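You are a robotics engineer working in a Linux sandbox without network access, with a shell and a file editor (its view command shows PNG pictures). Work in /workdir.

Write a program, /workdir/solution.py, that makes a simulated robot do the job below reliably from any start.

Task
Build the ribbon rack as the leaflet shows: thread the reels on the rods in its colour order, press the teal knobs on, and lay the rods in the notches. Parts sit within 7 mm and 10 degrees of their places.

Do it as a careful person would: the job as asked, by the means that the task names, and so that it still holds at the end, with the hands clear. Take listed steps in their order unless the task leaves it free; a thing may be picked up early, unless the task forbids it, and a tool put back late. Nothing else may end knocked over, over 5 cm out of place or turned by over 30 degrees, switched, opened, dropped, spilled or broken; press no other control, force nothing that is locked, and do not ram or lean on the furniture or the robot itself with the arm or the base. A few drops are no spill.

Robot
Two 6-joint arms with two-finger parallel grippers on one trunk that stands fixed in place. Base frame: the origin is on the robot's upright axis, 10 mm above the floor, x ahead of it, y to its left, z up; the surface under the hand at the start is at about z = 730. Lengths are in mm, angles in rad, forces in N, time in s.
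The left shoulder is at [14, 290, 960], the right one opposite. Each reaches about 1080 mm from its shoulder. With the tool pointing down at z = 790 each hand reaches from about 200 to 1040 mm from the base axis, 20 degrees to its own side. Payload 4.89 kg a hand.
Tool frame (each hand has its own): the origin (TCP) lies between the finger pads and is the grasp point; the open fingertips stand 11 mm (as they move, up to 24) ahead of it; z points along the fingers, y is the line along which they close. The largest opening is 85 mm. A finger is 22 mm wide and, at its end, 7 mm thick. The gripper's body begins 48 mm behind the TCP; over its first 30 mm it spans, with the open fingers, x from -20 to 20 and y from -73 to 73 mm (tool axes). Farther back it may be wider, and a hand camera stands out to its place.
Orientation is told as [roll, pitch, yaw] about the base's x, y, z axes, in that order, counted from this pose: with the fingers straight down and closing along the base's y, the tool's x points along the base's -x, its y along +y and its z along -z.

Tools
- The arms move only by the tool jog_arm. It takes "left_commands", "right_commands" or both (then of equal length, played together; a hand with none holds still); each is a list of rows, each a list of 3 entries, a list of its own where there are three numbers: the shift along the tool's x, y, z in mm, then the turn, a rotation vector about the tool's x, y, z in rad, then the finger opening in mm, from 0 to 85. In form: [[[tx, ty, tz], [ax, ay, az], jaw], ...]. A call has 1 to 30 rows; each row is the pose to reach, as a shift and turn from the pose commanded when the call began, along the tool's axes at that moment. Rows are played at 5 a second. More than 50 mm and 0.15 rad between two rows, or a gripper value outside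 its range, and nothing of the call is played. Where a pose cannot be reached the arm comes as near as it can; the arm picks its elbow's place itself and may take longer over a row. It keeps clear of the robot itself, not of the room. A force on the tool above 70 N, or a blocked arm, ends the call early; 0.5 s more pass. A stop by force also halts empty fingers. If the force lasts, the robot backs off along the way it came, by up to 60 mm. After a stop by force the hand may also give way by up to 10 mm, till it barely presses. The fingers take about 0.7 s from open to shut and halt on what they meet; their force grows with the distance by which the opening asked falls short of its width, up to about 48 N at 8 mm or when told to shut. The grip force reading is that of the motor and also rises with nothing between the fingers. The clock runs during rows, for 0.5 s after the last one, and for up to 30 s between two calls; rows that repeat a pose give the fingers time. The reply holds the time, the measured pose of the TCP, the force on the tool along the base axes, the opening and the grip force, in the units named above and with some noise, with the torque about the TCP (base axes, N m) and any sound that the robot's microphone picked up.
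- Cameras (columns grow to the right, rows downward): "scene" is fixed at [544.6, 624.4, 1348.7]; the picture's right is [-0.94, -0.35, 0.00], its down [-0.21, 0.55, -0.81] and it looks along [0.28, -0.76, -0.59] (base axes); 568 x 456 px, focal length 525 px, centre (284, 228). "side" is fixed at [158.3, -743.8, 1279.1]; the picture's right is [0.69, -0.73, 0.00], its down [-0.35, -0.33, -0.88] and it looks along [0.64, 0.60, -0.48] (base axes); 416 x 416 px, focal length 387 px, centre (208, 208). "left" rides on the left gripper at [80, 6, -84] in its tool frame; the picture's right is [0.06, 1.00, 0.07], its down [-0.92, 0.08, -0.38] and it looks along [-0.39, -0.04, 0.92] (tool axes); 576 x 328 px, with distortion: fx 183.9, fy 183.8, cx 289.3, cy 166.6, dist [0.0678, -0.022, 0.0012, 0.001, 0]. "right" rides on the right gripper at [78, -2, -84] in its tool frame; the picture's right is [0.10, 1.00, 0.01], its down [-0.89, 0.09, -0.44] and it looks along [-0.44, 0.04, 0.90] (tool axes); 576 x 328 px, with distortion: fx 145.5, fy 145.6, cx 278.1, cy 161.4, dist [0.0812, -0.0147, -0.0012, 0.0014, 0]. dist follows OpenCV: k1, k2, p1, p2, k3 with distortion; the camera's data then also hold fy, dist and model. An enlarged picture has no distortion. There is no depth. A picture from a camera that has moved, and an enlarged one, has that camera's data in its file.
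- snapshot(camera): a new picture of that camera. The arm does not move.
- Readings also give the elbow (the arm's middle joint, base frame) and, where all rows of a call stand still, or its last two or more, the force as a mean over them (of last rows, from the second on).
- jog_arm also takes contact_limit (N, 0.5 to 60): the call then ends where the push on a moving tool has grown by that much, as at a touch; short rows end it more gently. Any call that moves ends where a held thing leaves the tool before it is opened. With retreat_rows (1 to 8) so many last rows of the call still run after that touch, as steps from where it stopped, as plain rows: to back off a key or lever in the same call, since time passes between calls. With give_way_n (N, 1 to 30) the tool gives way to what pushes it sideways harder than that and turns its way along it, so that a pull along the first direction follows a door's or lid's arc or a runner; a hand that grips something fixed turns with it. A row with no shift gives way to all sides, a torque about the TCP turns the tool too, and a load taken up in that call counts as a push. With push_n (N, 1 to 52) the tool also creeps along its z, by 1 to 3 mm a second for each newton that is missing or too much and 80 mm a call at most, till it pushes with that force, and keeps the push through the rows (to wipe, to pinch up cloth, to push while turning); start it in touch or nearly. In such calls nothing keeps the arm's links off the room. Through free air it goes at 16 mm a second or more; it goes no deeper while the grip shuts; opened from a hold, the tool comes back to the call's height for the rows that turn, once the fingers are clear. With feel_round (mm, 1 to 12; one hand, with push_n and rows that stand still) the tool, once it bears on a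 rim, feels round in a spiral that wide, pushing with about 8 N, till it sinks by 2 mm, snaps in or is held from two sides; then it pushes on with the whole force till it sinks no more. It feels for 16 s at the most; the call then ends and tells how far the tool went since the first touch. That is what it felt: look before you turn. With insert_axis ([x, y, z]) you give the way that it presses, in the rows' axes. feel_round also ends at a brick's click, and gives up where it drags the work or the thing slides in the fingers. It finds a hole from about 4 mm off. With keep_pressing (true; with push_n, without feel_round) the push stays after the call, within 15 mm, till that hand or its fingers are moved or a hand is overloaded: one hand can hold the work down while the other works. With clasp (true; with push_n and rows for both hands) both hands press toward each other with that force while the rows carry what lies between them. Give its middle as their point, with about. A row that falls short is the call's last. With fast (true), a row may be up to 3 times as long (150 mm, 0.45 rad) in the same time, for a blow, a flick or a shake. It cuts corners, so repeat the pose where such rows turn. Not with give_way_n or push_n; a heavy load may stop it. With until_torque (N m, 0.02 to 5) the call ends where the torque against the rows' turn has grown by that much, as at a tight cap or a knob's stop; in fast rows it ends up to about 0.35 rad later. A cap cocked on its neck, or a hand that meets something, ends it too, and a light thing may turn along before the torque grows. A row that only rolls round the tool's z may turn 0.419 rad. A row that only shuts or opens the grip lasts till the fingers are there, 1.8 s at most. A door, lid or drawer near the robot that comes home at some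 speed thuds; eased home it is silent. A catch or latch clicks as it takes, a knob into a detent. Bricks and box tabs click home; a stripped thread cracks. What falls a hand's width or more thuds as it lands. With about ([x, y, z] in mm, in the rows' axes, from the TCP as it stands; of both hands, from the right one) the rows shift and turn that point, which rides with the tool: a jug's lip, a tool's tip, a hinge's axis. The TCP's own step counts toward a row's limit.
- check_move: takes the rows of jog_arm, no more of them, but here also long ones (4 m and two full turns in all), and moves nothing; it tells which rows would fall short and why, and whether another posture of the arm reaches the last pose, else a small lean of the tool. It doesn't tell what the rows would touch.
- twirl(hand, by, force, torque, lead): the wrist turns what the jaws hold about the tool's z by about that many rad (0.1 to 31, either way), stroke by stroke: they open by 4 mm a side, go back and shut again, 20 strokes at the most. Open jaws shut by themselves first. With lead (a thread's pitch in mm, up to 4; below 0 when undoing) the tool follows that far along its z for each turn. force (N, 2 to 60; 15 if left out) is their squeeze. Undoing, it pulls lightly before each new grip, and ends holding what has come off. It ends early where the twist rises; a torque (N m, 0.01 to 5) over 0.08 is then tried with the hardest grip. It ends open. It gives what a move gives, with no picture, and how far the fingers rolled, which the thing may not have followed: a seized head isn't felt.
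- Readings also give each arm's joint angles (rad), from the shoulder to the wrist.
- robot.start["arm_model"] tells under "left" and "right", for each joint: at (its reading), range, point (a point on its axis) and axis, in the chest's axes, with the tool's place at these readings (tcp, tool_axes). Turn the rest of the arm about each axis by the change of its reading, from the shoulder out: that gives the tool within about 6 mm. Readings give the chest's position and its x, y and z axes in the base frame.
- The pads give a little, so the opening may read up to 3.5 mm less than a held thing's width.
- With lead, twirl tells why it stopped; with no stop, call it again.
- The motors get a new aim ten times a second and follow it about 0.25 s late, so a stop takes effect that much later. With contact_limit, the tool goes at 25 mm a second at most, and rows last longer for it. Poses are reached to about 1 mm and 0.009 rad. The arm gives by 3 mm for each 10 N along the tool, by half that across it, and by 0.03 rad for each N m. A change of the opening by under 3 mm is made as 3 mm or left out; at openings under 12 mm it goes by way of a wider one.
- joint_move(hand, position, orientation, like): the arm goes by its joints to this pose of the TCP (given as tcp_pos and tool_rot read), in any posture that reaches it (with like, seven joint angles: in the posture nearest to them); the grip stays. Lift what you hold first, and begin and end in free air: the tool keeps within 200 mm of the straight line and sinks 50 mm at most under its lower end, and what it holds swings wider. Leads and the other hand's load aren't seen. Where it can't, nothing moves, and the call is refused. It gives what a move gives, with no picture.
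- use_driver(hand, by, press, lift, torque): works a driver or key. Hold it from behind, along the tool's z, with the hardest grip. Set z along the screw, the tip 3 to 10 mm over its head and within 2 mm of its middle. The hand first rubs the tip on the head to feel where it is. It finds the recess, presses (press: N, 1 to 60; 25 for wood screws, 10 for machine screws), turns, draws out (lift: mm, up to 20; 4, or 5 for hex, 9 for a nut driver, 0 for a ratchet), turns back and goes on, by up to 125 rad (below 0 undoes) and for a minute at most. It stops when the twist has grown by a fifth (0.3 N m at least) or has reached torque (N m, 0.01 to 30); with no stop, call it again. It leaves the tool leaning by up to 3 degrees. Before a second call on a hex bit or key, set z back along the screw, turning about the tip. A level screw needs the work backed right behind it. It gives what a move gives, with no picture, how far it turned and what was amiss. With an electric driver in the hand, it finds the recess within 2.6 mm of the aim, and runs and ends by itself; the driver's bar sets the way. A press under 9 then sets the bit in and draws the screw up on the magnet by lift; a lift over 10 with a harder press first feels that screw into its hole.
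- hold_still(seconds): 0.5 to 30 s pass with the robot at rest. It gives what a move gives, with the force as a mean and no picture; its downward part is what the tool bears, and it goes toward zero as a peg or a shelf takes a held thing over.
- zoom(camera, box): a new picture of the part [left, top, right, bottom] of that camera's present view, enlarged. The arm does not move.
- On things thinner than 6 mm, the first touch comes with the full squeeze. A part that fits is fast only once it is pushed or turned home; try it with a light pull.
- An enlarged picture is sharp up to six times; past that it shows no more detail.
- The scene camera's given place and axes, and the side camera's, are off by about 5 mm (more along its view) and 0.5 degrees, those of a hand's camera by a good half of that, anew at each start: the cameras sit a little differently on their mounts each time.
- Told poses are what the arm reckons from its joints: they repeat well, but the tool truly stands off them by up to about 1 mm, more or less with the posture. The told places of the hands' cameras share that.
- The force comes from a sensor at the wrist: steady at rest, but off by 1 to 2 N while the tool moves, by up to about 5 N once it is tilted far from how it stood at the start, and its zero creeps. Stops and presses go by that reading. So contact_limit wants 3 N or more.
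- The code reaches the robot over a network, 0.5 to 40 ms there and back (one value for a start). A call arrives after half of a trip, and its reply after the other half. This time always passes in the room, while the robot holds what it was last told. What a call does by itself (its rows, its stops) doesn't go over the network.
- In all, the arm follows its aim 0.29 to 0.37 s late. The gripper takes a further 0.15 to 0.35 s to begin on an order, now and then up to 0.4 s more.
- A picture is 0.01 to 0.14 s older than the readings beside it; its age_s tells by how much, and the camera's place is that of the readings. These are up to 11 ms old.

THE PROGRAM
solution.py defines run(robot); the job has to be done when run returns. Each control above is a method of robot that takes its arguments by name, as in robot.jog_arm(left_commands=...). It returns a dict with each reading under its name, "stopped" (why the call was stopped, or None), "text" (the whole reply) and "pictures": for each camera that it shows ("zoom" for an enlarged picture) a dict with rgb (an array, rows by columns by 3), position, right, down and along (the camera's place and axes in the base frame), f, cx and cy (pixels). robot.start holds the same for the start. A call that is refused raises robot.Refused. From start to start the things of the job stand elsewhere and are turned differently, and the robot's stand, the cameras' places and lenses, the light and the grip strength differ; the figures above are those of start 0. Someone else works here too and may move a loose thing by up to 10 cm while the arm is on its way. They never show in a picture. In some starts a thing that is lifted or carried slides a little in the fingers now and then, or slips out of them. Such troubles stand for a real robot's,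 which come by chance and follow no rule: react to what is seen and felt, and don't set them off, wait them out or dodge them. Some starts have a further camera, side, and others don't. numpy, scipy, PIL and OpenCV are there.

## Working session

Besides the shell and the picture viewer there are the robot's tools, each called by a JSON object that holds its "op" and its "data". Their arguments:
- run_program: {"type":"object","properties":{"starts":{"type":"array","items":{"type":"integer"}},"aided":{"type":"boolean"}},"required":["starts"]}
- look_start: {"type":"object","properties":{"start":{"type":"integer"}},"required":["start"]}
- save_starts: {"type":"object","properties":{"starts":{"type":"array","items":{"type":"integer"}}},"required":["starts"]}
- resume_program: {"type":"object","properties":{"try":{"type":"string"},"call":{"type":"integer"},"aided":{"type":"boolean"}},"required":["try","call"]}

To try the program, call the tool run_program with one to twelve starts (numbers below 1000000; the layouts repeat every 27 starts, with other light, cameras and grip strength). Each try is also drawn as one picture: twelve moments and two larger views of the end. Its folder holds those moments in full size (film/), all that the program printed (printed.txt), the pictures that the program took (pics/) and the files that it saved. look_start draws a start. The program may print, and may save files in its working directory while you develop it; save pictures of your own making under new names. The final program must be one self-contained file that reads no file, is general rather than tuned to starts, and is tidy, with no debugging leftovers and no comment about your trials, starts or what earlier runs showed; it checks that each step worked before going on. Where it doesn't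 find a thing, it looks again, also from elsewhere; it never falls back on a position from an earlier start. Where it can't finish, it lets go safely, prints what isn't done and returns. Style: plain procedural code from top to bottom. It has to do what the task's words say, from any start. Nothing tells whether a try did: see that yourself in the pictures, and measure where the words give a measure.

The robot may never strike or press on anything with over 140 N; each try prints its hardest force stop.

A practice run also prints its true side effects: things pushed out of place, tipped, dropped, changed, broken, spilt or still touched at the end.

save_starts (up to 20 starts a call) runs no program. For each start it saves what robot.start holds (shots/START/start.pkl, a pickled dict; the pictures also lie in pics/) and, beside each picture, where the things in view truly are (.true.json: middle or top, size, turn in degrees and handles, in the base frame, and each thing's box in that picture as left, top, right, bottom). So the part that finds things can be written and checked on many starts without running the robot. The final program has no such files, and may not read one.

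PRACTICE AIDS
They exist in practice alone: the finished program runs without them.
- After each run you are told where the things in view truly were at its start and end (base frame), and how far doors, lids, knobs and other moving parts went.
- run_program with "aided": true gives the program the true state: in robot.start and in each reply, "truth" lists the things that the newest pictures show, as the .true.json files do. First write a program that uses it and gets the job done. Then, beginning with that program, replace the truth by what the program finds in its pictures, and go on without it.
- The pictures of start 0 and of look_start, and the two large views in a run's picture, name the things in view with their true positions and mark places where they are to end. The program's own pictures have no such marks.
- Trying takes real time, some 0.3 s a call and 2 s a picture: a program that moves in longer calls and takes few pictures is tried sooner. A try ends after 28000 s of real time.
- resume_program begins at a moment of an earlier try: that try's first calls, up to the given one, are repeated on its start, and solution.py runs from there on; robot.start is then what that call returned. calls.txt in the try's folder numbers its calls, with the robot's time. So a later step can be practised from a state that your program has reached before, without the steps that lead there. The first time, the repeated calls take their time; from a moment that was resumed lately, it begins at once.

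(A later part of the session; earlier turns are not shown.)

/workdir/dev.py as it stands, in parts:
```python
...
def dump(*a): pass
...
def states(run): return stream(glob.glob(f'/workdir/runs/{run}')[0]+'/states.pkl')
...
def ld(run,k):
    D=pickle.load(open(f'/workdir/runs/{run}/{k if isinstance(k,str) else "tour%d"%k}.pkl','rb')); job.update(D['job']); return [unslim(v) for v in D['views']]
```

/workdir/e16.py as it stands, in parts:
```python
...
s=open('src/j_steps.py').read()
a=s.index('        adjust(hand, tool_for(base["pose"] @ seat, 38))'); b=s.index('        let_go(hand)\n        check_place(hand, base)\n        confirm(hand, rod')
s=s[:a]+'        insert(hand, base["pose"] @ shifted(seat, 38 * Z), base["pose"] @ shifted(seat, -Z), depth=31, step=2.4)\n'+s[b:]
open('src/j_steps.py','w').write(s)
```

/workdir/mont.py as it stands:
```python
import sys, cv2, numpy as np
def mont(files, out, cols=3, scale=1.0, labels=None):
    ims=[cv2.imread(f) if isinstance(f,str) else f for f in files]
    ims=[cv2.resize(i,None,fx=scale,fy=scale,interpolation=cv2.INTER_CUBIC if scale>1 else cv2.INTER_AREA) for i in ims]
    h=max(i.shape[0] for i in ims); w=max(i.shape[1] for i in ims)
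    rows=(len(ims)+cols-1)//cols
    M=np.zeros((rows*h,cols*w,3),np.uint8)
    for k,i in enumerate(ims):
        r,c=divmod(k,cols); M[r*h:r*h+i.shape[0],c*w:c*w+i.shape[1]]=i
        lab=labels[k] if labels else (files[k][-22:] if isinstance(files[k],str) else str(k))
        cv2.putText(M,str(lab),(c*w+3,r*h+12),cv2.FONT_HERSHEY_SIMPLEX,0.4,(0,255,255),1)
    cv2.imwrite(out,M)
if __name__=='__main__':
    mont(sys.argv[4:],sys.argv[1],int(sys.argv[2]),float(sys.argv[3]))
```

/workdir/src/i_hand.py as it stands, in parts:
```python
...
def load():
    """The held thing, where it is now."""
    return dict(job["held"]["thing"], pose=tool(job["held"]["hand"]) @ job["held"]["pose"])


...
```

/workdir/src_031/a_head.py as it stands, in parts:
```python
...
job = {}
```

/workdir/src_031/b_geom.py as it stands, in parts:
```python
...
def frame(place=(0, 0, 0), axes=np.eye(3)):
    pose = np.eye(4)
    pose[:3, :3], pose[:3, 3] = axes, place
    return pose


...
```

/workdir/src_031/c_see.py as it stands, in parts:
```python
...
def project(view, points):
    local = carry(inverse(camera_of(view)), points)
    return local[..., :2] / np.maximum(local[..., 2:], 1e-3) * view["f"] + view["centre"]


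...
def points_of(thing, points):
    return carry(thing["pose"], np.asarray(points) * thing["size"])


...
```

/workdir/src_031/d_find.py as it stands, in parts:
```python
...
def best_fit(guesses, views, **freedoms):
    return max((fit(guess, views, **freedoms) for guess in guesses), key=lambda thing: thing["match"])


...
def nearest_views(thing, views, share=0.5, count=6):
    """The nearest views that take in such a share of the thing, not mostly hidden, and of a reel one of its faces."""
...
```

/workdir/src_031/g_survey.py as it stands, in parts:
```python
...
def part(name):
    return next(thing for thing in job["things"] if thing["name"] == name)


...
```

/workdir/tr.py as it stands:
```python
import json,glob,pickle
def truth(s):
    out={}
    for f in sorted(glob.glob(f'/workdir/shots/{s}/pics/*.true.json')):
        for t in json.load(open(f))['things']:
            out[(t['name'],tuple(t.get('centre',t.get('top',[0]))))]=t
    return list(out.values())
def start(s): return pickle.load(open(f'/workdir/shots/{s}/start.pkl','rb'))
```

```bash
cd /workdir && cat src/h_plan.py src/z_main.py dbg.py
```

```text
# ---------------------------------------------------------------- choosing grips, places and ways

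def lean_of(thing):
    return np.degrees(np.arccos(np.clip(thing["pose"][2, 2], -1, 1)))


def spun(thing, pose):
    """All poses in which a thing looks the same, the first with its y axis level."""
    if thing["kind"] == "side":
        return [pose]
    first = np.arctan2(pose[2, 1], pose[2, 0]) if abs(pose[2, 2]) < 0.999 else -np.arctan2(pose[1, 0], pose[0, 0])
    return [pose @ frame(axes=turn((first + angle) * Z)) for angle in np.arange(24) * np.pi / 12]


def new_grip(thing, point, width, degrees, beyond, cost, aside=0.0, facing=np.eye(3)):
    """The tool's pose on a thing: leaning so from its axis, with the fingertips so far beyond the gripped point."""
    width *= thing["size"][0]
    axes = facing @ turn(np.radians(degrees) * Y) @ FINGERS_DOWN
    return {"tool": frame(thing["size"] * point, axes) @ frame((aside, 0, beyond - fingertip(width))), "width": width, "cost": cost}


def shallow_grip(thing, point, width, degrees, depth, cost, facing=np.eye(3)):
    """A grip whose lowest finger corner reaches only so far under the gripped point."""
    aside = np.clip(degrees / 3, -7, 7)
    beyond = (depth - (11 - abs(aside)) * np.sin(np.radians(abs(degrees)))) / np.cos(np.radians(degrees))
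    return new_grip(thing, point, width, degrees, beyond, cost, aside, facing)


def grips_on(thing):
    """The ways to hold a thing, the preferred first. Each comes a second time with the fingers only just open."""
    kind = thing["kind"]
    if kind in CARD:
        width = 2 * thing["shape"]["drums"][0][0]
        grips = [shallow_grip(thing, 0 * Z, width, a, 6, abs(a) / 12) for a in (0, 12, -12, 24, -24, 36, -36)]
        grips += [new_grip(thing, 0 * Z, width, a, 9, abs(a) / 8) for a in (50, -50, 65, -65, 82, -82)]
    elif kind == "side":
        grips = [new_grip(thing, (lean * 1.1, y, z), 8, a, 10, abs(y) / 25 + abs(a) / 15 + abs(lean),
                          facing=turn(np.radians(lean) * Y) @ turn(way * np.pi / 2 * Z))
                 for y, z in ((6, 50), (-16, 46), (36, 52), (58, 62), (-57, 42)) for a in (0, 20, -20)
                 for lean in (0, 4, -4) for way in (1, -1)]
        grips += [shallow_grip(thing, (0, y, z), width, a, 2.7, 9, turn(face * np.pi / 2 * Y) @ turn(np.radians(spin + way) * Z))
                  for y, z, width, spin, leans in SIDE_EDGE_GRIPS for a in leans for face in (1, -1) for way in (0, 180)]
    elif kind == "knob":
        grips = [new_grip(thing, 22 * Z, 32, a, max(10 - abs(a) / 12, 5), abs(a) / 12) for a in range(-105, 106, 15)]
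        grips += [shallow_grip(thing, 21 * Z, 32, a, 4.3, 6, turn(np.pi * X)) for a in (0, 18, -18, 35, -35, 48, -48)]
    elif thing["knob"]:
        width = 2 * thing["reels"][0]["shape"]["drums"][0][0]
        grips = [new_grip(thing, (COLLAR + 3 * REEL) * Z, width, a, 11, abs(abs(a) - 62) / 15 + (a < 0))
                 for a in (45, -45, 55, -55, 65, -65, 75, -75, 85, -85, 105, -105)]
    elif thing["reels"]:
        grips = [new_grip(thing, 140 * Z, 10, 0, min(25, 138 - COLLAR - REEL * len(thing["reels"])), 3)]
    else:
        grips = [new_grip(thing, 125 * Z, 10, a, 18, abs(a) / 12) for a in (0, 15, -15, 30, -30)]
        grips += [new_grip(thing, z * Z, 10, a, beyond, 4 + abs(z - 55) / 30 - beyond / 4, -7 * np.sin(np.radians(2 * a)))
                  for z in (55, 75, 100) for a in (40, -40, 52, -52, 64, -64, 76, -76, 94, -94, 115, -115) for beyond in (1, 5)]
    fitting = []
    for grip, (wider, cost, gap) in itertools.product(grips, ((17, 0, 3), (7, 12, 0))):
        opening = min(grip["width"] + wider, 85)
        centres, radii = arm_balls("left", grip["tool"], opening)
        if (distance_to(dict(thing, pose=np.eye(4)), centres) - radii)[:-10].min() > gap:
            fitting.append(dict(grip, opening=opening, release=min(opening, grip["width"] + 12), cost=grip["cost"] + cost))
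    return sorted(fitting, key=lambda grip: grip["cost"])


def backed_off(poses, rise):
    """Tool poses so much higher, after the fingers have first slid off along their pads."""
    raised = poses.copy()
    raised[..., :3, 3] += min(rise, 25) * unit(Z - poses[..., 2:3, 1] * poses[..., :3, 1]) + max(rise - 25, 0) * Z
    return raised


def easiest(hand, poses, opening, skip):
    """The cost of coming straight down to the best of these tool poses, and its index. What has failed costs more."""
    poses = np.array(poses)
    spare = np.minimum(spare_reach(hand, poses), spare_reach(hand, frame(25 * Z) @ poses))
    usable = np.nonzero((spare > 0) & (poses[:, 2, 2] < -0.05) & (np.abs(poses[:, 2, 1]) < 0.6))[0]
    gaps = np.full(len(poses), 40.0)
    for lifts, slides in (([0], []), ([15, 35, 60, 90, 130, 200], [25, 55])):
        if len(usable):
            raised = np.array([frame(lift * Z) @ poses[usable] for lift in lifts] + [backed_off(poses[usable], s) for s in slides])
            gaps[usable] = np.minimum(gaps[usable], room_for(hand, raised, opening, skip).min(0))
            usable = usable[gaps[usable] > 1]
    if not len(usable):
        return np.inf, None
    poses = poses[usable]
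    costs = (40 / np.minimum(gaps[usable], 20) - 2 + 10 / (spare[usable] + 5) + 0.12 * np.abs(roll_of(hand, poses))
             + 1 + poses[:, 2, 2] + 2 * np.abs(poses[:, 2, 1]) + np.maximum(-OUTWARD[hand] * poses[:, 1, 3], 0) / 500)
    for failed in job["tried"]:
        alike = (np.abs(poses[:, :3, 1] @ failed[:3, 1]) > 0.85) & (poses[:, :3, 2] @ failed[:3, 2] > 0.9)
        costs += 6 * (alike & (length((poses - failed)[:, :3, 3]) < 15))
    return costs.min(), usable[costs.argmin()]


def plan_move(thing, goals, skip=(), ignore=(), enough=0.0):
    """The hand and the tool's pose on the thing with which it is best taken to one of the goals, or None."""
    best, starts = {"cost": np.inf}, spun(thing, thing["pose"])
    ends = [pose for goal in goals for pose in spun(thing, goal)]
    if thing["kind"] in CARD and lean_of(thing) > 40:
        starts += [pose @ frame(axes=turn(np.pi * X)) for pose in starts]
    for grip, hand in itertools.product(grips_on(thing), HANDS):
        if not ends or best["cost"] < max(grip["cost"] + 0.7, enough):
            break
        taking, index = easiest(hand, starts @ grip["tool"], grip["opening"], [thing["name"], *ignore])
        if grip["cost"] + taking < best["cost"]:
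            cost = grip["cost"] + taking + easiest(hand, ends @ grip["tool"], grip["release"], [thing["name"], *skip])[0]
            if cost < best["cost"]:
                best = dict(grip, hand=hand, cost=cost, start=starts[index], thing=thing, goals=goals)
    return best if "hand" in best else None


def standing_places(thing, points):
    """The floor under these points, and how good a place each is to stand a thing on and work at it with either hand."""
    points = points * [1, 1, 0] + job["table"] * Z
    on_bench = carry(inverse(job["bench"]), points)
    merit = np.minimum(on_bench[:, 0] + 40, 0) / 50 + np.minimum(job["clutter"].query(points + 40 * Z)[0], 170) / 30
    level = on_bench[:, 0] > -140
    for other in placed_things([thing["name"]]):
        if other["kind"] == "board":
            u, v, _ = own_points(other, points).T
            inside = -corner_distance(np.abs(u) - 121, np.abs(v + 40.5) - 163.5)
            points[inside > 0, 2] = other["pose"][2, 3]
            level &= (np.abs(inside) > 26) & (np.hypot(u, v) > 50) & (corner_distance(np.abs(u) - 40, np.abs(v - 80) - 14) > 28)
    near, far = np.full(len(points), 75.0), np.full(len(points), 160.0)
    for other in placed_things([thing["name"]]):
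        if other["kind"] != "board":
            gaps = cKDTree(outline_of(other)[:, :2]).query(points[:, :2])[0] * (distance_to(other, points + 9 * Z) > 0)
            near = np.minimum(near, gaps)
            far = np.minimum(far, gaps + {"rod": 0, "side": 30, "base": 45, "leaflet": 0}.get(other["kind"], 999))
    spare = np.min([posture(hand, points + 230 * Z, -Z)[2] for hand in HANDS]
                   + [length((points - rest_pose(hand)[:3, 3])[:, :2]) - 190 for hand in HANDS], axis=0)
    merit += near / 12 + far / 22 + np.minimum(spare, 60) / 20 - np.abs(points[:, 1]) / 300
    return points, np.where(level & (near > 30) & (spare > 0), merit, -np.inf)


def free_places(thing, count=3, slack=1.0):
    """The best places to stand a thing on, well apart, each with its merit."""
    points, merit = standing_places(thing, np.array(list(itertools.product(range(440, 860, 8), range(-360, 361, 8), [0.0]))))
    places, least = [], merit.max() - slack
    while len(places) < count and merit.max() > least:
        places.append((points[merit.argmax()], merit.max()))
        merit = np.where(length(points - places[-1][0]) > 70, merit, -np.inf)
    if not places:
        raise Trouble(f"there is no free place for the {thing['name']}")
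    return places


def resting_goals(thing, fallen, *choice):
    """Poses in which the thing rests on a free place, clear of all else."""
    rests = resting_poses(thing, fallen)[:2 if thing["kind"] in ("side", "knob") else 1]
    turns = range(0, 360, 45) if fallen or thing["kind"] == "side" else [0]
    goals = [frame(point, turn(np.radians(angle) * Z)) @ shifted(rest, middle_of(dict(thing, pose=rest)) * [-fallen, -fallen, 0])
             for point, _ in free_places(thing, *choice) for rest in rests for angle in (turns if rest[2, 2] > -0.9 else [0])]
    return [goal for goal in goals if free_space(outline_of(dict(thing, pose=goal)) + 3 * Z, 0, [thing["name"]]).min() > 4]


def plan_room(thing, goals, skip):
    """Where no grip serves: a move that lays the thing so that one does, or else shifts a part that is in the way."""
    upright = resting_goals(thing, False, 6, 6)
    grip = plan_move(thing, upright)
    if grip:
        return grip
    halts = [pose for pose in resting_goals(thing, True, 6, 6) if lean_of(thing) > 10
             and plan_move(dict(thing, pose=pose), goals + upright, skip, enough=1e3)]
    grip = plan_move(thing, halts)
    loose = [other for other in placed_things([thing["name"]]) if other["kind"] not in ("base", "board", "leaflet")
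             and "seat" not in other and grips_on(other)]
    loose.sort(key=lambda other: distance_to(thing, outline_of(other)).min() - np.ptp(outline_of(other)[:, 2]) / 2)
    for count in range(1, 5):
        if not grip and plan_move(thing, goals + upright + halts, skip, [other["name"] for other in loose[:count]]):
            for other in loose[:count][::-1]:
                away = [goal for goal in resting_goals(other, False, 6, 6) if length((goal - other["pose"])[:2, 3]) > 90]
                grip = grip or plan_move(other, away)
    if not grip:
        raise Trouble(f"the {thing['name']} is out of the hands' reach")
    return grip


def within_reach(hand, pose):
    """The pose, drawn in toward the arm's foot if it is too far out."""
    inward = unit((np.array([60, 420 * OUTWARD[hand], 0]) - pose[:3, 3]) * [1, 1, 0])
    drawn = (shifted(pose, pull * inward) for pull in range(0, 200, 4))
    return next((near for near in drawn if posture(hand, near[:3, 3], near[:3, 2])[2] > 0), pose)


def load_points(hand, poses):
    """Points on the fingertips and on what they hold, for these tool poses."""
    points = np.array(rectangle(-11, 11, -45, 45, 24), float)
    if job["held"].get("hand") == hand:
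        points = np.vstack([points, outline_of(dict(job["held"]["thing"], pose=job["held"]["pose"]))[::3]])
    return points @ np.swapaxes(poses[..., :3, :3], -1, -2) + poses[..., None, :3, 3]


def upward(hand, pose, rise):
    return [within_reach(hand, step) for step in straight(pose, shifted(pose, rise * Z), 35)]


def climb(hand, pose, height):
    """The way up from a pose until the fingers, their load and the camera are so high over the table."""
    lowest = min(load_points(hand, pose)[:, 2].min(), (pose @ job["mount"][hand])[2, 3] - 25)
    return upward(hand, pose, max(job["table"] + height - lowest, 0))


def way_to(hand, goal):
    """Up, across and down to a pose, no higher than there is need to."""
    ways = []
    for height, upright in itertools.product((195, 245, 300, 350), (False, True)):
        up, down = climb(hand, tool(hand), height), climb(hand, goal, height)[::-1]
        corners = [up[-1], down[0]]
        if upright:
            middle = within_reach(hand, frame((up[-1] + down[0])[:3, 3] / 2, FINGERS_DOWN))[:3, 3]
            corners.insert(1, pose_with_roll(hand, middle, -Z, np.mean(roll_of(hand, np.array(corners)))))
        across = np.array([pose for a, b in zip(corners, corners[1:]) for pose in sweep(hand, a, b)])
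        gaps = np.minimum(room_for(hand, across, max(job["opening"][hand], 50)), free_space(load_points(hand, across), 0).min(-1) - 10)
        ways.append((min(gaps.min(), 25 + 3 * (spare_reach(hand, across).min() + 3)), up + list(across) + down))
        if ways[-1][0] >= 25:
            break
    gap, path = max(ways, key=lambda way: way[0])
    if gap < 3:
        raise Trouble("the arm finds no free way")
    return [pose for a, b in zip([tool(hand)] + path, path + [goal]) for pose in straight(a, b)]


def recover(anew):
    """After a trouble: lift the hands clear, see how things stand where it happened, and perhaps give up the grip."""
    for hand in HANDS:
        move(hand, climb(hand, tool(hand), 195))
    if job["doubted"] and job["doubted"]["pose"] is not None:
        look_around(job["doubted"])
    if anew and job["held"]:
        set_down()


def attempt(step, *arguments):
    """Try a step until it has worked, six times at the most. Tells whether it has."""
    job.update(doubted=None, unmoved=None, tried=[])
    for count in range(6):
        try:
            note("STEP", step.__name__, arguments, count, "call", job.get("calls"))  # dbg
            keep_state(step, arguments, count)  # dbg
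            if count:
                recover(anew=count == 3)
            step(*arguments)
            return True
        except (Trouble, job["robot"].Refused) as trouble:
            note("TROUBLE", trouble)  # dbg
            print(f"Trouble: {trouble}")
    return False


def withdraw():
    """Put down whatever is held, and take both hands away from the work."""
    if job["held"]:
        set_down()
    for hand in HANDS:
        park(hand)


def run(robot):
    job.update(robot=robot, reading=robot.start, lens=robot.start["pictures"], opening={hand: 85 for hand in HANDS},
               held={}, heard=set(), tours=0, bench=np.eye(4), clutter=cKDTree(np.empty((0, 3))))
    job["mount"] = {hand: inverse(tool(hand)) @ told_camera(job["lens"][hand]) for hand in HANDS}
    steps = [("find the parts and read the leaflet", survey)]
    steps += [(f"stand the {kind} rod up", ready_rod, kind) for kind in CARD]
    steps += [(f"put side {k + 1} into its slot", seat_side, slot) for k, slot in enumerate(SLOTS)]
    steps += [("find the remaining parts", find_hidden)]
    steps += [(f"thread {kind} reel {k + 1}", thread_reel, kind) for kind in CARD for k in range(len(COLOURS))]
    steps += [(f"press a knob onto the {kind} rod", press_knob, kind) for kind in CARD]
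    steps += [(f"lay the {kind} rod into its notches", lay_rod, kind) for kind in CARD]
    steps = begin_debug(steps)  # dbg
    while steps and attempt(*steps[0][1:]):
        steps.pop(0)
    attempt(withdraw)
    print("Not done: " + "; ".join(step[0] for step in steps) if steps else "The ribbon rack is built.")


import pickle, os, time as _time
np.set_printoptions(precision=2, suppress=True, linewidth=200)
RESUME = None
_count = itertools.count()
def note(*a):
    a = [round(float(x), 2) if isinstance(x, (float, np.floating)) else x for x in a]
    with open("log.txt", "a") as f: print("%6.1f" % job.get("reading", {}).get("time", 0), *a, file=f)
def dump(name, what):
    pickle.dump(what, open(name + ".pkl", "wb"))
def _slim(v):
    return dict({k: x for k, x in v.items() if k not in ("tree", "pixels", "angles")}, rgb=cv2.imencode(".png", np.clip(v["rgb"], 0, 255).astype(np.uint8))[1], valid=cv2.imencode(".png", v["valid"].astype(np.uint8))[1])
def _state():
    return {k: v for k, v in job.items() if k not in ("robot", "steps")}
def keep(tag, view, thing, found):
    with open("looks.pkl", "ab") as f: pickle.dump(dict(tag=tag, time=job["reading"]["time"], view=_slim(view), thing=thing, found=found, tool=tool(view["hand"])), f)
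def keep_tour(views, rows):
    dump("tour%d" % job["tours"], dict(views=[_slim(v) for v in views], trios=rows, job=_state()))
def keep_around(views, thing):
    dump("around%d" % job["reading"]["time"], dict(views=[_slim(v) for v in views], name=thing["name"], job=_state()))
def keep_state(step, arguments, count):
    with open("states.pkl", "ab") as f: pickle.dump(dict(_state(), left=len(job["steps"]), lens=None), f)
def heard(r):
    for line in r["text"].split("\n"):
        if "heard" in line or "out of reach" in line: note("  !", line[:170])
class _Counting:
    def __init__(s, robot): s.r = robot; s.Refused = robot.Refused
    def __getattr__(s, n):
        def f(**k):
            job["calls"] = job.get("calls", 0) + 1
            return getattr(s.r, n)(**k)
        return f
def begin_debug(steps):
    job["robot"] = _Counting(job["robot"]); job["steps"] = steps
    return steps
```

```bash
cd /workdir && cat src/i_hand.py
```

```text
# ---------------------------------------------------------------- handling

def load():
    """The held thing, where it is now."""
    return dict(job["held"]["thing"], pose=tool(job["held"]["hand"]) @ job["held"]["pose"])


def is_gripping(grip):
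    reading, hand = job["reading"], grip["hand"]
    return reading[hand + "_width"] > grip["width"] - 4.8 and reading[hand + "_grasp_force"] > 2


def move(hand, path, **options):
    """Move one hand and see that it keeps its load. Tells whether a touch that was allowed ended the move."""
    stop, held = play({hand: path}, **options), job["held"]
    if stop and "left the tool" in stop:
        play({hand: 4 * [tool(hand)]})
    if held and not is_gripping(held):
        held["thing"]["pose"] = load()["pose"]
        job.update(held={}, doubted=held["thing"])
        raise Trouble(f"the {held['thing']['name']} slipped out of the fingers")
    if stop and not options:
        raise Trouble(stop)
    return bool(stop)


def park(hand):
    if length((tool(hand) - rest_pose(hand))[:3, 3]) > 10:
        move(hand, way_to(hand, rest_pose(hand)))


def travel(hand, goal):
    park(OTHER[hand])
    move(hand, way_to(hand, goal) + [goal])


def adjust(hand, goal, within=0.7):
    """Go gently to a pose nearby, and make up for what the arm falls short."""
    for _ in range(4):
        if move(hand, straight(tool(hand), goal, 20) + [goal], contact_limit=8):
            raise Trouble("the hand met something on its way")
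        if length((tool(hand) - goal)[:2, 3]) < within:
            break


def lower(hand, goal, step=5.0):
    """Go slowly to a pose. Tells whether something was touched on the way."""
    return move(hand, straight(tool(hand), goal, step), contact_limit=5)


def push_down(hand, force):
    move(hand, 4 * [tool(hand)], push_n=force, insert_axis=(-tool(hand)[2, :3]).tolist())


def look_at(hand, thing, in_front=()):
    middle, balls = middle_of(thing), finger_balls(job["reading"][hand + "_width"]) - [0, 0, 0, 1.2]
    fingers = {"shape": {"balls": balls}, "pose": tool(hand), "size": np.ones(3)}
    return among_others(look(hand, middle, length(outline_of(thing) - middle).max() + 12), thing, [fingers, *in_front])


def check_place(hand, thing):
    """See that a thing is about where it is thought to be, and note its place exactly.

    A poor view will do for a thing that has just been seen there from three sides.
    """
    job["doubted"] = thing
    view = look_at(hand, thing, [load()] if job["held"] else [])
    freedoms = dict(shift=4, rise=0.2, tilt=0.05 * (thing["kind"] in CARD), spin=0.05)
    found = fit(thing, [view], **freedoms)
    if found["match"] < 0.6:
        guesses = [dict(thing, pose=shifted(thing["pose"], 1.4 * np.sqrt(k) * heading(2.4 * k))) for k in range(2, 20)]
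        aside = best_fit(guesses, [view], **freedoms)
        note("  aside?", found["match"], aside["match"])  # dbg
        found = aside if aside["match"] > max(found["match"] + 0.15, 0.55) else found
    note("  place", thing["name"], found["match"], (found["pose"] - thing["pose"])[:3, 3])  # dbg
    keep("place", view, thing, found)  # dbg
    if found["match"] > 0.45:
        relocate(thing, fit_core(found, view, [0], shift=1, rise=0.2, spin=0)["pose"])
    elif job["unmoved"] is not thing or found["match"] < 0.25:
        raise Trouble(f"the {thing['name']} is not where it was expected")


def squared(pose):
    """A pose in the tool's frame, as the pads make it if they lie flat on a side's faces."""
    across = pose[:3, 0]
    if abs(across[1]) < 0.9:
        return pose
    return frame(pose[:3, 3] * [1, 0, 1], swing(across, np.sign(across[1]) * Y) @ pose[:3, :3])


def trim_camera(hand):
    """What is held lies midway between the pads. If it is seen aside, correct the camera, but not what it sees far off."""
    held, far = job["held"], frame(330 * Z)
    trim = far @ frame(axes=turn(-0.6 * (held["pose"] @ held["tool"])[1, 3] / 330 * X)) @ inverse(far)
    job["camera_fix"][hand] = inverse(job["mount"][hand]) @ trim @ job["mount"][hand] @ job["camera_fix"][hand]
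    held["pose"] = trim @ held["pose"]


def check_load(hand):
    """See how the held thing sits in the fingers. It may have been pushed a little, or have slid by its weight."""
    held, thing = job["held"], load()
    if thing["kind"] == "side":
        thing["shape"] = dict(thing["shape"], play=0.3)
    view = look_at(hand, thing)
    found = fit(thing, [view], shift=1, rise=1, tilt=0.1 if thing["kind"] in CARD else 0.02, spin=0.02)
    if found["match"] < 0.72:
        slips = [(x, 0, z) for x in range(-6, 7, 3) for z in range(-4, 9, 3)]
        slips += [-fall * pose[2, :3] * [1, 0, 1] for pose in (tool(hand), held["start"] @ held["tool"]) for fall in range(10, 41, 3)]
        guesses = [dict(thing, pose=tool(hand) @ frame(slip) @ held["pose"]) for slip in slips]
        slipped = best_fit(guesses, [view], shift=3, rise=3, tilt=0.05)
        note("  slipped?", found["match"], slipped["match"])  # dbg
        found = slipped if slipped["match"] > found["match"] + 0.1 else found
    note("  load", thing["name"], found["match"], (inverse(tool(hand)) @ found["pose"] - held["pose"])[:3, 3], np.degrees(turn_vector((inverse(tool(hand)) @ found["pose"] @ inverse(held["pose"]))[:3, :3])))  # dbg
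    keep("load", view, thing, found)  # dbg
    if found["match"] > 0.4:
        held["pose"] = inverse(tool(hand)) @ fit_core(found, view, [0, -1.3, -2.6], shift=1.5, rise=1.5, spin=0)["pose"]
    if found["match"] > 0.65 and not thing.get("reels"):
        trim_camera(hand)
    held["pose"] = squared(held["pose"])


def tool_for(goal, height=0.0):
    """The tool's pose, turned no more than is needed, that holds its load so high over the goal."""
    now = load()
    if now["kind"] != "side":
        goal = frame(goal[:3, 3], swing(now["pose"][:3, 2], goal[:3, 2]) @ now["pose"][:3, :3])
    return shifted(goal, height * Z) @ inverse(job["held"]["pose"])


def best_end(goals, skip):
    """Of all the poses that the goals allow the held thing, the one that is easiest to reach, or None."""
    held = job["held"]
    ends = [pose for goal in goals for pose in spun(held["thing"], goal)]
    index = easiest(held["hand"], ends @ inverse(held["pose"]), held["release"], skip)[1] if ends else None
    return None if index is None else ends[index]


def carry_over(goals, skip, height):
    """Bring the held thing so high over the best of the goals, and give that one.

    Where the camera looks down on a reel or knob, it stops short so as not to hide the goal.
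    """
    hand, end = job["held"]["hand"], best_end(goals, skip)
    if end is None:
        raise Trouble(f"there is no room to put the {load()['name']} in its place")
    pose = end @ inverse(job["held"]["pose"])
    if skip and pose[2, 0] > 0:
        pose = shifted(pose, pose[:3, 2] * [-90, -90, 0])
    travel(hand, upward(hand, pose, height)[-1])
    check_load(hand)
    return end


def insert(hand, start, end, depth, step):
    """Take the held thing down from one pose to another. Where it doesn't get so deep, lift it and try a step aside."""
    for aside in [0 * Z, *step * heading(np.arange(6) * np.pi / 3)]:
        adjust(hand, tool_for(shifted(start, aside)), step / 3)
        lower(hand, tool_for(shifted(end, aside)), 2.0)
        note("  in", (load()["pose"] - end)[:3, 3], aside, job["reading"][hand + "_wrist_force"])  # dbg
        if (start - load()["pose"])[2, 3] > depth * job["scale"]:
            return
        move(hand, straight(tool(hand), tool_for(shifted(start, aside)), 10))
        check_load(hand)
    raise Trouble(f"the {load()['name']} did not go into its place")


def let_go(hand):
    held = job["held"]
    held["thing"]["pose"] = load()["pose"]
    job.update(held={}, doubted=held["thing"])
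    set_opening(hand, held["release"])
    move(hand, straight(tool(hand), backed_off(tool(hand), 25), 10) + upward(hand, backed_off(tool(hand), 25), 70))


def grasp(grip):
    hand, thing = grip["hand"], grip["thing"]
    note("take", thing["name"], hand, grip["cost"], thing["pose"][:3, 3], lean_of(thing), np.degrees(np.arctan2(grip["tool"][0, 2], -grip["tool"][2, 2])))  # dbg
    thing["pose"], job["opening"][hand], job["doubted"] = grip["start"], grip["opening"], thing
    job["tried"].append(thing["pose"] @ grip["tool"])
    travel(hand, upward(hand, backed_off(thing["pose"] @ grip["tool"], 25), 75)[-1])
    for height in (25, 0):
        check_place(hand, thing)
        goal = thing["pose"] @ grip["tool"]
        touched = lower(hand, backed_off(goal, height))
        if (touched or not height) and length((tool(hand) - goal)[:3, 3]) > 3:
            raise Trouble(f"the fingers did not get down to the {thing['name']}")
    for squeeze in (4, 7) if thing.get("knob") else (6,):
        width = set_opening(hand, grip["width"] - squeeze if grip["width"] > 18 else 0)
        if job["reading"][hand + "_grasp_force"] > 11:
            break
    note("  width", width, grip["width"], job["reading"][hand + "_grasp_force"], (tool(hand) - thing["pose"] @ grip["tool"])[:3, 3])  # dbg
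    if width > grip["width"] + 3 or not is_gripping(grip):
        set_opening(hand, grip["opening"])
        raise Trouble(f"the fingers missed the {thing['name']}")
    thing["pose"], job["held"] = None, dict(grip, pose=squared(inverse(grip["tool"])))
    move(hand, upward(hand, tool(hand), 104) if thing.get("knob") else straight(tool(hand), shifted(tool(hand), 22 * Z), 8))


def take_up(thing, goals, skip=()):
    """Get the thing into a hand that can bring it to one of the goals, and give that hand."""
    if job["held"] and (job["held"]["thing"] is not thing or best_end(goals, skip) is None):
        set_down()
    for _ in range(5):
        if job["held"]:
            return job["held"]["hand"]
        grip = plan_move(locate(thing), goals, skip)
        grasp(grip or plan_room(thing, goals, skip))
        if not grip:
            set_down(job["held"]["goals"])
    raise Trouble(f"the {thing['name']} can't be gripped")


def set_down(goals=()):
    """Put the held thing on one of these places, or else on any free one, upright if the grip allows it."""
    hand, thing = job["held"]["hand"], job["held"]["thing"]
    for fallen in (False, True):
        if best_end(goals, ()) is None:
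            goals = resting_goals(thing, fallen, 6, 6)
    end = carry_over(goals, (), 50)
    if not lower(hand, tool_for(end, 5)):
        lower(hand, tool_for(end, -10), 1.0)
    note("  down", (load()["pose"] - end)[:3, 3], job["reading"][hand + "_wrist_force"])  # dbg
    let_go(hand)
    thing["pose"] = frame([*thing["pose"][:2, 3], end[2, 3]], end[:3, :3])
    check_place(hand, thing)


# ---------------------------------------------------------------- looking over the table

def tour(with_depth):
    """Wide views of the whole table from both hands, each time from other places, and points on what stands there."""
    views, rows = [], []
    job["tours"] += 1
    aside = 25 * np.sin(2.1 * (job["tours"] - 1))
    for x, left, right, pitch, yaw in ((540, 410, -160, 0, 0), (540, 160, -410, 0, 0), (790, 160, -410, -0.25, 0),
                                       (790, 410, -160, -0.25, 0), (690, 300, -300, 0, -1.9), (690, 300, -300, -0.45, 0),
                                       (690, 300, -300, 0, 1.9), (600, 170, -170, -1.0, 0)):
        move_both({hand: frame((x - aside, y, 1075), tool_axes(0.3 * OUTWARD[hand] * (abs(y) > 400), pitch, yaw))
                   for hand, y in zip(HANDS, (left, right))})
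        views += [look_wide(hand) for hand in HANDS]
        if with_depth and left != -right:
            rows += [(hand, []) for hand in HANDS]
            for step in np.array([0, 20, 30]) * -np.sign(left + right):
                if step:
                    move_both({hand: shifted(tool(hand), step * (tool(hand) @ job["mount"][hand])[:3, 0]) for hand in HANDS})
                for hand, row in rows[-2:]:
                    row.append(enlarge(hand, (-1.2, -0.75), (1.2, 0.6)))
    move_both({hand: rest_pose(hand) for hand in HANDS})
    keep_tour(views, rows)  # dbg
    return views, rows


def move_both(goals):
    stop = play({hand: sweep(hand, tool(hand), goal) + [goal] for hand, goal in goals.items()})
    if stop:
        raise Trouble(stop)


def survey():
    """Find the kit and whatever else is on the table, and read the leaflet."""
    job.update(things=[], camera_fix={hand: np.eye(4) for hand in HANDS}, scale=0.96, table=732.0)
    move_both({hand: shifted(tool(hand), (1080 - tool(hand)[2, 3]) * Z) for hand in HANDS})
    views, rows = tour(with_depth=True)
    measure_kit(views)
    job["things"] = list_kit()
    take_stock(views)
    for name in ("base", "first board", "second board", "leaflet"):
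        if part(name)["pose"] is None:
            raise Trouble(f"the {name} is not in sight")
    find_bench()
    map_clutter(np.vstack([depth_points(hand, row) for hand, row in rows]))
    read_leaflet(views)


def search_table():
    if job["held"]:
        set_down()
    for hand in HANDS:
        park(hand)
        job["opening"][hand] = 85
    take_stock(tour(with_depth=False)[0])


def locate(thing):
    """The thing, searched for first if its place is unknown."""
    if thing["pose"] is None:
        search_table()
    if thing["pose"] is None:
        raise Trouble(f"the {thing['name']} is nowhere to be seen")
    return thing


def vantage(hand, point, roll):
    """A pose from which the hand looks down on a point, as steeply as the arm's reach and the room allow, or None."""
    outward = unit((point - rest_pose(hand)[:3, 3] + 300 * X) * [1, 1, 0])
    for slope, height in itertools.product(np.arange(0, 1, 0.15), (235, 320)):
        pose = pose_with_roll(hand, point + height * (Z - slope * outward), unit(slope * outward - Z), roll)
        if spare_reach(hand, pose) > 5 and room_for(hand, pose, 85) > 25:
            return pose
    return None


def look_around(thing):
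    """Look from three sides at where a thing was last known to be, and take stock there."""
    point = np.append(middle_of(thing)[:2], job["table"])
    hand, views = HANDS[int(point[1] < 0)], []
    for roll in (-2.0, 0.0, 2.0):
        pose = vantage(hand, point, roll)
        if pose is not None:
            travel(hand, pose)
            if not job["held"] and job["opening"][hand] < 85:
                set_opening(hand, 85)
            views.append(without(look_wide(hand), [load()] if job["held"] else []))
    keep_around(views, thing)  # dbg
    take_stock(views, np.add.outer(point[:2], (-170, 170)), thing)
    job["unmoved"] = thing if thing["pose"] is not None and length((middle_of(thing) - point)[:2]) < 3 else None
```

```bash
cd /workdir && cat src/j_steps.py
```

```text
# ---------------------------------------------------------------- the steps of the job

def off_by(thing, pose):
    """How far a thing is from a pose, in mm; a turn about a round thing's axis doesn't count."""
    if thing["pose"] is None:
        return np.inf
    points = rectangle(0, 0, -40, 40, 0) if thing["kind"] == "side" else [0 * Z, 2 * own_points(thing, middle_of(thing)) + 5 * Z]
    return length(points_of(thing, points) - points_of(dict(thing, pose=pose), points)).max()


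def nearest_loose(kind, pose):
    loose = [thing for thing in job["things"] if thing["kind"] == kind and "seat" not in thing]
    return min(loose, key=lambda thing: 0 if thing is job["held"].get("thing") else off_by(thing, pose))


def on_rod(rod, height):
    return rod["pose"] @ frame(rod["size"] * height * Z)


def confirm(hand, thing, pose, slack):
    """After letting go, see that the thing has come to rest in this pose."""
    thing["pose"] = pose
    check_place(hand, thing)
    if off_by(thing, pose) > slack:
        raise Trouble(f"the {thing['name']} is not in its place")


def join(rod, thing):
    """From now on the reel or knob is a part of the rod."""
    job["things"] = [other for other in job["things"] if other is not thing]
    rod.update({"knob": thing} if thing["kind"] == "knob" else {"reels": rod["reels"] + [thing]})
    rod["shape"], job["doubted"] = rod_shape(rod["reels"], rod["knob"]), rod


def stand_rod(kind, slack=4.0):
    """See to it that the rod stands on its head, with room round it, where both hands reach it."""
    rod = part(f"{kind} rod")
    if rod is not job["held"].get("thing"):
        merit = standing_places(rod, locate(rod)["pose"][None, :3, 3])[1][0]
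        if lean_of(rod) < 3 and (rod["reels"] or merit > free_places(rod)[0][1] - slack):
            rod["pose"] = frame(rod["pose"][:3, 3])
            return rod
    goals = resting_goals(rod, False)
    take_up(rod, goals)
    set_down(goals)
    if lean_of(rod) > 3:
        raise Trouble(f"the {kind} rod does not stand yet")
    return rod


def ready_rod(kind):
    """Bring a rod to its working place at once, unless a side has to go first."""
    rod = part(f"{kind} rod")
    if job["held"] or (rod["pose"] is not None and plan_move(rod, resting_goals(rod, False))):
        stand_rod(kind, slack=2.0)


def seat_side(slot):
    base = locate(part("base"))
    seat = frame(base["size"] * slot)
    side = nearest_loose("side", base["pose"] @ seat)
    if off_by(side, base["pose"] @ seat) > 3:
        hand = take_up(side, [base["pose"] @ seat])
        carry_over([base["pose"] @ seat], (), 75)
        check_place(hand, base)
        insert(hand, base["pose"] @ shifted(seat, 22 * Z), base["pose"] @ shifted(seat, -1.5 * Z), depth=11.5, step=1.3)
        let_go(hand)
        check_place(hand, base)
        confirm(hand, side, base["pose"] @ seat, 3)
    side["seat"] = seat


def find_hidden():
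    """Look for the parts that the sides hid where they stood."""
    if len(placed_things()) < len(job["things"]):
        search_table()


def is_on(rod, thing, height):
    return rod["pose"] is not None and off_by(thing, on_rod(rod, height)) < 4


def slip_on(thing, rod, start, end, rest):
    """Take a reel or knob over the rod's tip from one height on the rod to another, and let it slide to its rest."""
    hand = take_up(thing, [on_rod(rod, end)], [rod["name"]])
    carry_over([on_rod(rod, end)], [rod["name"]], start + 55 - end)
    check_place(hand, rod)
    insert(hand, on_rod(rod, start), on_rod(rod, end), depth=11.5, step=1.4)
    let_go(hand)
    confirm(hand, thing, on_rod(rod, rest), 12)
    if off_by(thing, on_rod(rod, rest)) > 2.5:
        rod["pose"] = shifted(rod["pose"], (thing["pose"] - rod["pose"])[:3, 3] * [1, 1, 0])


def thread_reel(kind):
    rod = part(f"{kind} rod")
    reel, height = part(rod["order"][len(rod["reels"])]), COLLAR + REEL * (len(rod["reels"]) + 0.5)
    if not is_on(rod, reel, height):
        slip_on(reel, stand_rod(kind), ROD_TIP + 15, max(95, height + 2), height)
    join(rod, reel)


def press_knob(kind):
    rod = stand_rod(kind)
    knob = nearest_loose("knob", on_rod(rod, KNOB_SEAT))
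    if not is_on(rod, knob, KNOB_SEAT + 1):
        job["heard"].discard("snap")
        slip_on(knob, rod, ROD_TIP + 6, KNOB_SEAT + 2, KNOB_SEAT + 1)
    top = on_rod(rod, KNOB_SEAT + 28)
    top[:2, 3] = knob["pose"][:2, 3]
    poses = spun(knob, top) @ frame(fingertip(0) * Z, FINGERS_DOWN)
    (cost, index), hand = min(((easiest(hand, poses, 0, [rod["name"], knob["name"]]), hand) for hand in HANDS),
                              key=lambda choice: choice[0][0] + length((tool(choice[1]) - top)[:3, 3]) / 100)
    if index is None:
        raise Trouble("no hand can press on the knob")
    job["opening"][hand] = 0
    travel(hand, shifted(poses[index], 40 * Z))
    check_place(hand, knob)
    adjust(hand, shifted(poses[index], 8 * Z))
    lower(hand, shifted(poses[index], -4 * Z), 1.5)
    for force in (15, 25, 37, 52):
        push_down(hand, force)
        note("  press", force, job["heard"], (tool(hand) - poses[index])[:3, 3], job["reading"][hand + "_wrist_force"])  # dbg
        if "snap" in job["heard"]:
            break
    proud = (tool(hand) - poses[index])[2, 3]
    move(hand, upward(hand, tool(hand), 70))
    if "snap" not in job["heard"] and not -3 < proud < 1.5:
        raise Trouble("the knob did not snap on")
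    join(rod, knob)
    job["heard"].clear()


def mend_rod(kind):
    """After its knob has come off: stand the rod up again, see where the knob is, and press it on anew."""
    rod = part(f"{kind} rod")
    if rod["knob"]:
        if job["held"]:
            set_down()
        knob = dict(rod["knob"], pose=on_rod(locate(rod), KNOB_SEAT))
        job["things"].append(knob)
        rod.update(knob=None, shape=rod_shape(rod["reels"], None))
        look_around(rod)
    press_knob(kind)


def lay_rod(kind):
    if "pop" in job["heard"]:
        mend_rod(kind)
    base, rod = locate(part("base")), part(f"{kind} rod")
    seat = frame(base["size"] * NOTCHES[kind], turn(np.pi / 2 * Y))
    if off_by(rod, base["pose"] @ seat) > 4.5:
        hand = take_up(rod, [base["pose"] @ seat])
        carry_over([base["pose"] @ seat], (), 75)
        check_place(hand, base)
        insert(hand, base["pose"] @ shifted(seat, 38 * Z), base["pose"] @ shifted(seat, -Z), depth=31, step=2.4)
        let_go(hand)
        check_place(hand, base)
        confirm(hand, rod, base["pose"] @ seat, 4.5)
    rod["seat"] = seat
```

```bash
cd /workdir && cat reg2.py ed.py; ls runs/038_start84 | head -30; grep -i leaflet runs/038_start84/log.txt | cut -c1-200 | head -8; ls runs | tr '\n' ' '; df -h . | tail -1
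```

```text
from dev import *
import dev
N=[]
dev.note=lambda *a: N.append(a)
for run in sys.argv[1:]:
    S=[s for s in states(run) if s['left']==21][0]; V=ld(run,S['tours']); job.update(S); old={t['name']:t for t in job['things']}; t0=time.time(); N.clear()
    job.update(things=[], camera_fix={hand: np.eye(4) for hand in HANDS}, scale=0.96, table=732.0)
    measure_kit(V); t1=time.time()
    job['things']=list_kit(); take_stock(V); out=[]
    for t in job['things']:
        olds=[o for o in old.values() if o['pose'] is not None and (o['name']==t['name'] if 'colour' in t else o['kind']==t['kind'])]
        if t['pose'] is None: out.append(('LOST ' if old[t['name']]['pose'] is not None else 'none ')+t['name'])
        else:
            d=min([length(middle_of(o)-middle_of(t)) for o in olds]+[999])
            if d>5 or t['match']<0.66 and t['kind'] not in ('board','leaflet'): out.append(f"{t['name']} {t['match']:.2f} d{d:.0f}")
    try: read_leaflet(V); ok=all(part(k+' rod')['order']==old[k+' rod']['order'] for k in CARD)
    except Exception as e: ok=str(e)
    print(run[4:],ok,[(n[1],n[2],round(float(n[3]),2)) for n in N if n[0]=='calibrated'],f"ds {1000*(job['scale']-S['scale']):.0f} dz {job['table']-S['table']:.1f} m {np.mean([t['match'] for t in old.values()]):.3f}>{np.mean([t['match'] for t in job['things']]):.3f}",out,round(t1-t0),round(time.time()-t1),flush=True)
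def sub(f,a,b):
    f='/workdir/src/'+f if '/' not in f else f
    s=open(f).read(); assert s.count(a)==1,(f,a,s.count(a)); open(f,'w').write(s.replace(a,b))
def redef(f,name,new):
    import re
    f='/workdir/src/'+f
    s=open(f).read(); m=re.search(r'^def %s\(.*?(?=\n\n\n|\n\Z)'%name,s,re.S|re.M); assert m,name
    if new: s=s[:m.start()]+new.strip('\n')+s[m.end():]
    else: s=s[:m.start()-3]+s[m.end():]
    open(f,'w').write(s)
calls.txt
film
film.png
log.txt
pics
printed.txt
solution.py
states.pkl
tour1.pkl
tour2.pkl
tour3.pkl
tour4.pkl
tour5.pkl
tour6.pkl
  42.8 stock [('base', (0.97, [720.0, 6.0, 755.0], 0)), ('first board', (0.79, [723.0, -254.0, 746.0], 0)), ('second board', (0.72, [672.0, 289.0, 746.0], 0)), ('leaflet', (0.64, [850.0, -14.0, 747.0]
  42.8 leaflet 0.95 ribbon ('blue', 'red', 'yellow', 'purple', 'pink', 'green') 6 6
  42.8 leaflet 0.95 twine None 0 0
  42.8 TROUBLE the leaflet can't be read
 117.2 stock [('base', (0.97, [720.0, 6.0, 755.0], 0)), ('first board', (0.76, [672.0, 289.0, 746.0], 0)), ('second board', (0.61, [654.0, -284.0, 746.0], 0)), ('leaflet', (0.64, [849.0, -14.0, 747.0]
 117.2 leaflet 0.95 ribbon ('blue', 'red', 'yellow', 'purple', 'pink', 'green') 6 6
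 117.2 leaflet 0.95 twine None 0 0
 117.2 TROUBLE the leaflet can't be read
003_start0 004_start0 005_start0 005_start17 005_start3 005_start7 006_start0 007_start0 008_start13 008_start14 008_start2 008_start9 009_start13 009_start14 009_start17 009_start2 009_start23 009_start3 010_start0 011_start13 011_start17 011_start3 011_start7 012_start1 012_start10 012_start11 012_start12 012_start13 012_start17 012_start2 012_start4 012_start5 012_start6 012_start8 012_start9 013_start12 013_start14 013_start15 013_start16 013_start18 013_start19 013_start20 013_start21 013_start22 013_start23 013_start6 013_start8 014_start6 015_start6 016_start15 017_start15 018_start15 019_start15 019_start16 019_start22 019_start24 019_start25 019_start26 019_start6 019_start8 020_start15 021_start15 022_start15 023_start15 024_start15 024_start22 024_start25 024_start42 024_start49 024_start69 025_start25 025_start27 025_start28 025_start29 025_start30 025_start31 025_start32 025_start33 025_start34 025_start35 025_start36 025_start42 026_start35 026_start37 026_start38 026_start39 026_start40 026_start42 027_start35 027_start42 028_start37 028_start38 028_start39 028_start40 028_start41 028_start43 028_start44 028_start45 028_start46 028_start47 028_start48 028_start50 029_start37 029_start48 030_start51 030_start52 030_start53 030_start54 030_start55 030_start56 030_start57 030_start58 030_start59 030_start60 030_start61 030_start62 031_start51 031_start55 032_start51 033_start51 034_start51 035_start51 036_start51 037_start63 037_start64 037_start65 037_start66 037_start67 037_start68 037_start70 037_start71 037_start72 037_start73 037_start74 037_start75 038_start73 038_start76 038_start77 038_start78 038_start79 038_start80 038_start81 038_start82 038_start83 038_start84 038_start85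 038_start86 /dev/vda        252G   21G   61G  25% /
```

```bash
cd /workdir && cat > lf.py <<'EOF'
from dev import *
import dev
dev.note=lambda *a: None
def prep(run):
    S=[s for s in states(run) if s['left']==21]
    if S:
        S=S[0]; V=ld(run,S['tours']); job.update(S)
    else:
        S=states(run)[1]; V=ld(run,1); job.update(S)
    leaflet = part("leaflet")
    drawing = dict(leaflet, shape={"loops": leaflet["shape"]["loops"][1:], "pitch": 3})
    guesses = [dict(drawing, pose=drawing["pose"] @ frame((x, y, 0))) for x in range(-16, 17, 4) for y in (-4, 0, 4)]
    drawing = best_fit(guesses, nearest_views(drawing, V, 0.99, 3), shift=8, rise=8, spin=0.01, grow=0.02)
    out=[]
    for v in nearest_views(drawing,V,0.99):
        g=np.stack(np.meshgrid(np.arange(60,195,.25),np.arange(120,0,-.25),[0.]),-1)[:,:,0]
        px=project(v,points_of(drawing,g)).astype(np.float32)
        out.append(cv2.remap(np.clip(v['rgb'],0,255).astype(np.uint8),px,None,cv2.INTER_LINEAR))
    v=nearest_views(leaflet,V,0.9)[0]
    g=np.stack(np.meshgrid(np.arange(-205,205,.4),np.arange(295,-5,-.4),[0.]),-1)[:,:,0]
    whole=cv2.remap(np.clip(v['rgb'],0,255).astype(np.uint8),project(v,points_of(drawing,g)).astype(np.float32),None,cv2.INTER_LINEAR)
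    return out,whole
if __name__=='__main__':
    for run in sys.argv[1:]:
        try:
            pickle.dump(prep(run),open(f'v/lf_{run}.pkl','wb')); print(run,flush=True)
        except Exception as e: print(run,'ERR',e)
EOF
(python lf.py 038_start84 038_start86 038_start7{3,6,7,8,9} 038_start8{0,1,2,3,5} 030_start5{1,2,3,4,5,6} > v/lf1.txt 2>&1 &) ; python lf.py 037_start6{3,4,5,6,7,8} 037_start7{0,1,2,4,5} 030_start5{7,8,9} 030_start6{0,1,2} | tr '\n' ' '; sleep 10; cat v/lf1.txt | tr '\n' ' '
```

```text
037_start63 037_start64 037_start65 037_start66 037_start67 037_start68 037_start70 037_start71 037_start72 037_start74 037_start75 030_start57 030_start58 030_start59 030_start60 030_start61 030_start62 038_start84 038_start86 038_start73 038_start76 038_start77 038_start78 038_start79 038_start80 038_start81 038_start82 038_start83 038_start85 030_start51 030_start52 030_start53 030_start54 030_start55 030_start56 
```

```bash
cd /workdir && cat > t.py <<'EOF'
import pickle,cv2,numpy as np
rows=[]
for run in ('038_start84','038_start86','038_start85'):
    o,w=pickle.load(open(f'v/lf_{run}.pkl','rb'))
    rows.append(np.hstack([cv2.resize(x,None,fx=.8,fy=.8) for x in o[:4]]))
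    if run.endswith('84'): cv2.imwrite('v/b.png',w[:,:,::-1])
cv2.imwrite('v/a.png',np.vstack(rows)[:,:,::-1])
EOF
python t.py
```

```text
(no output)
```

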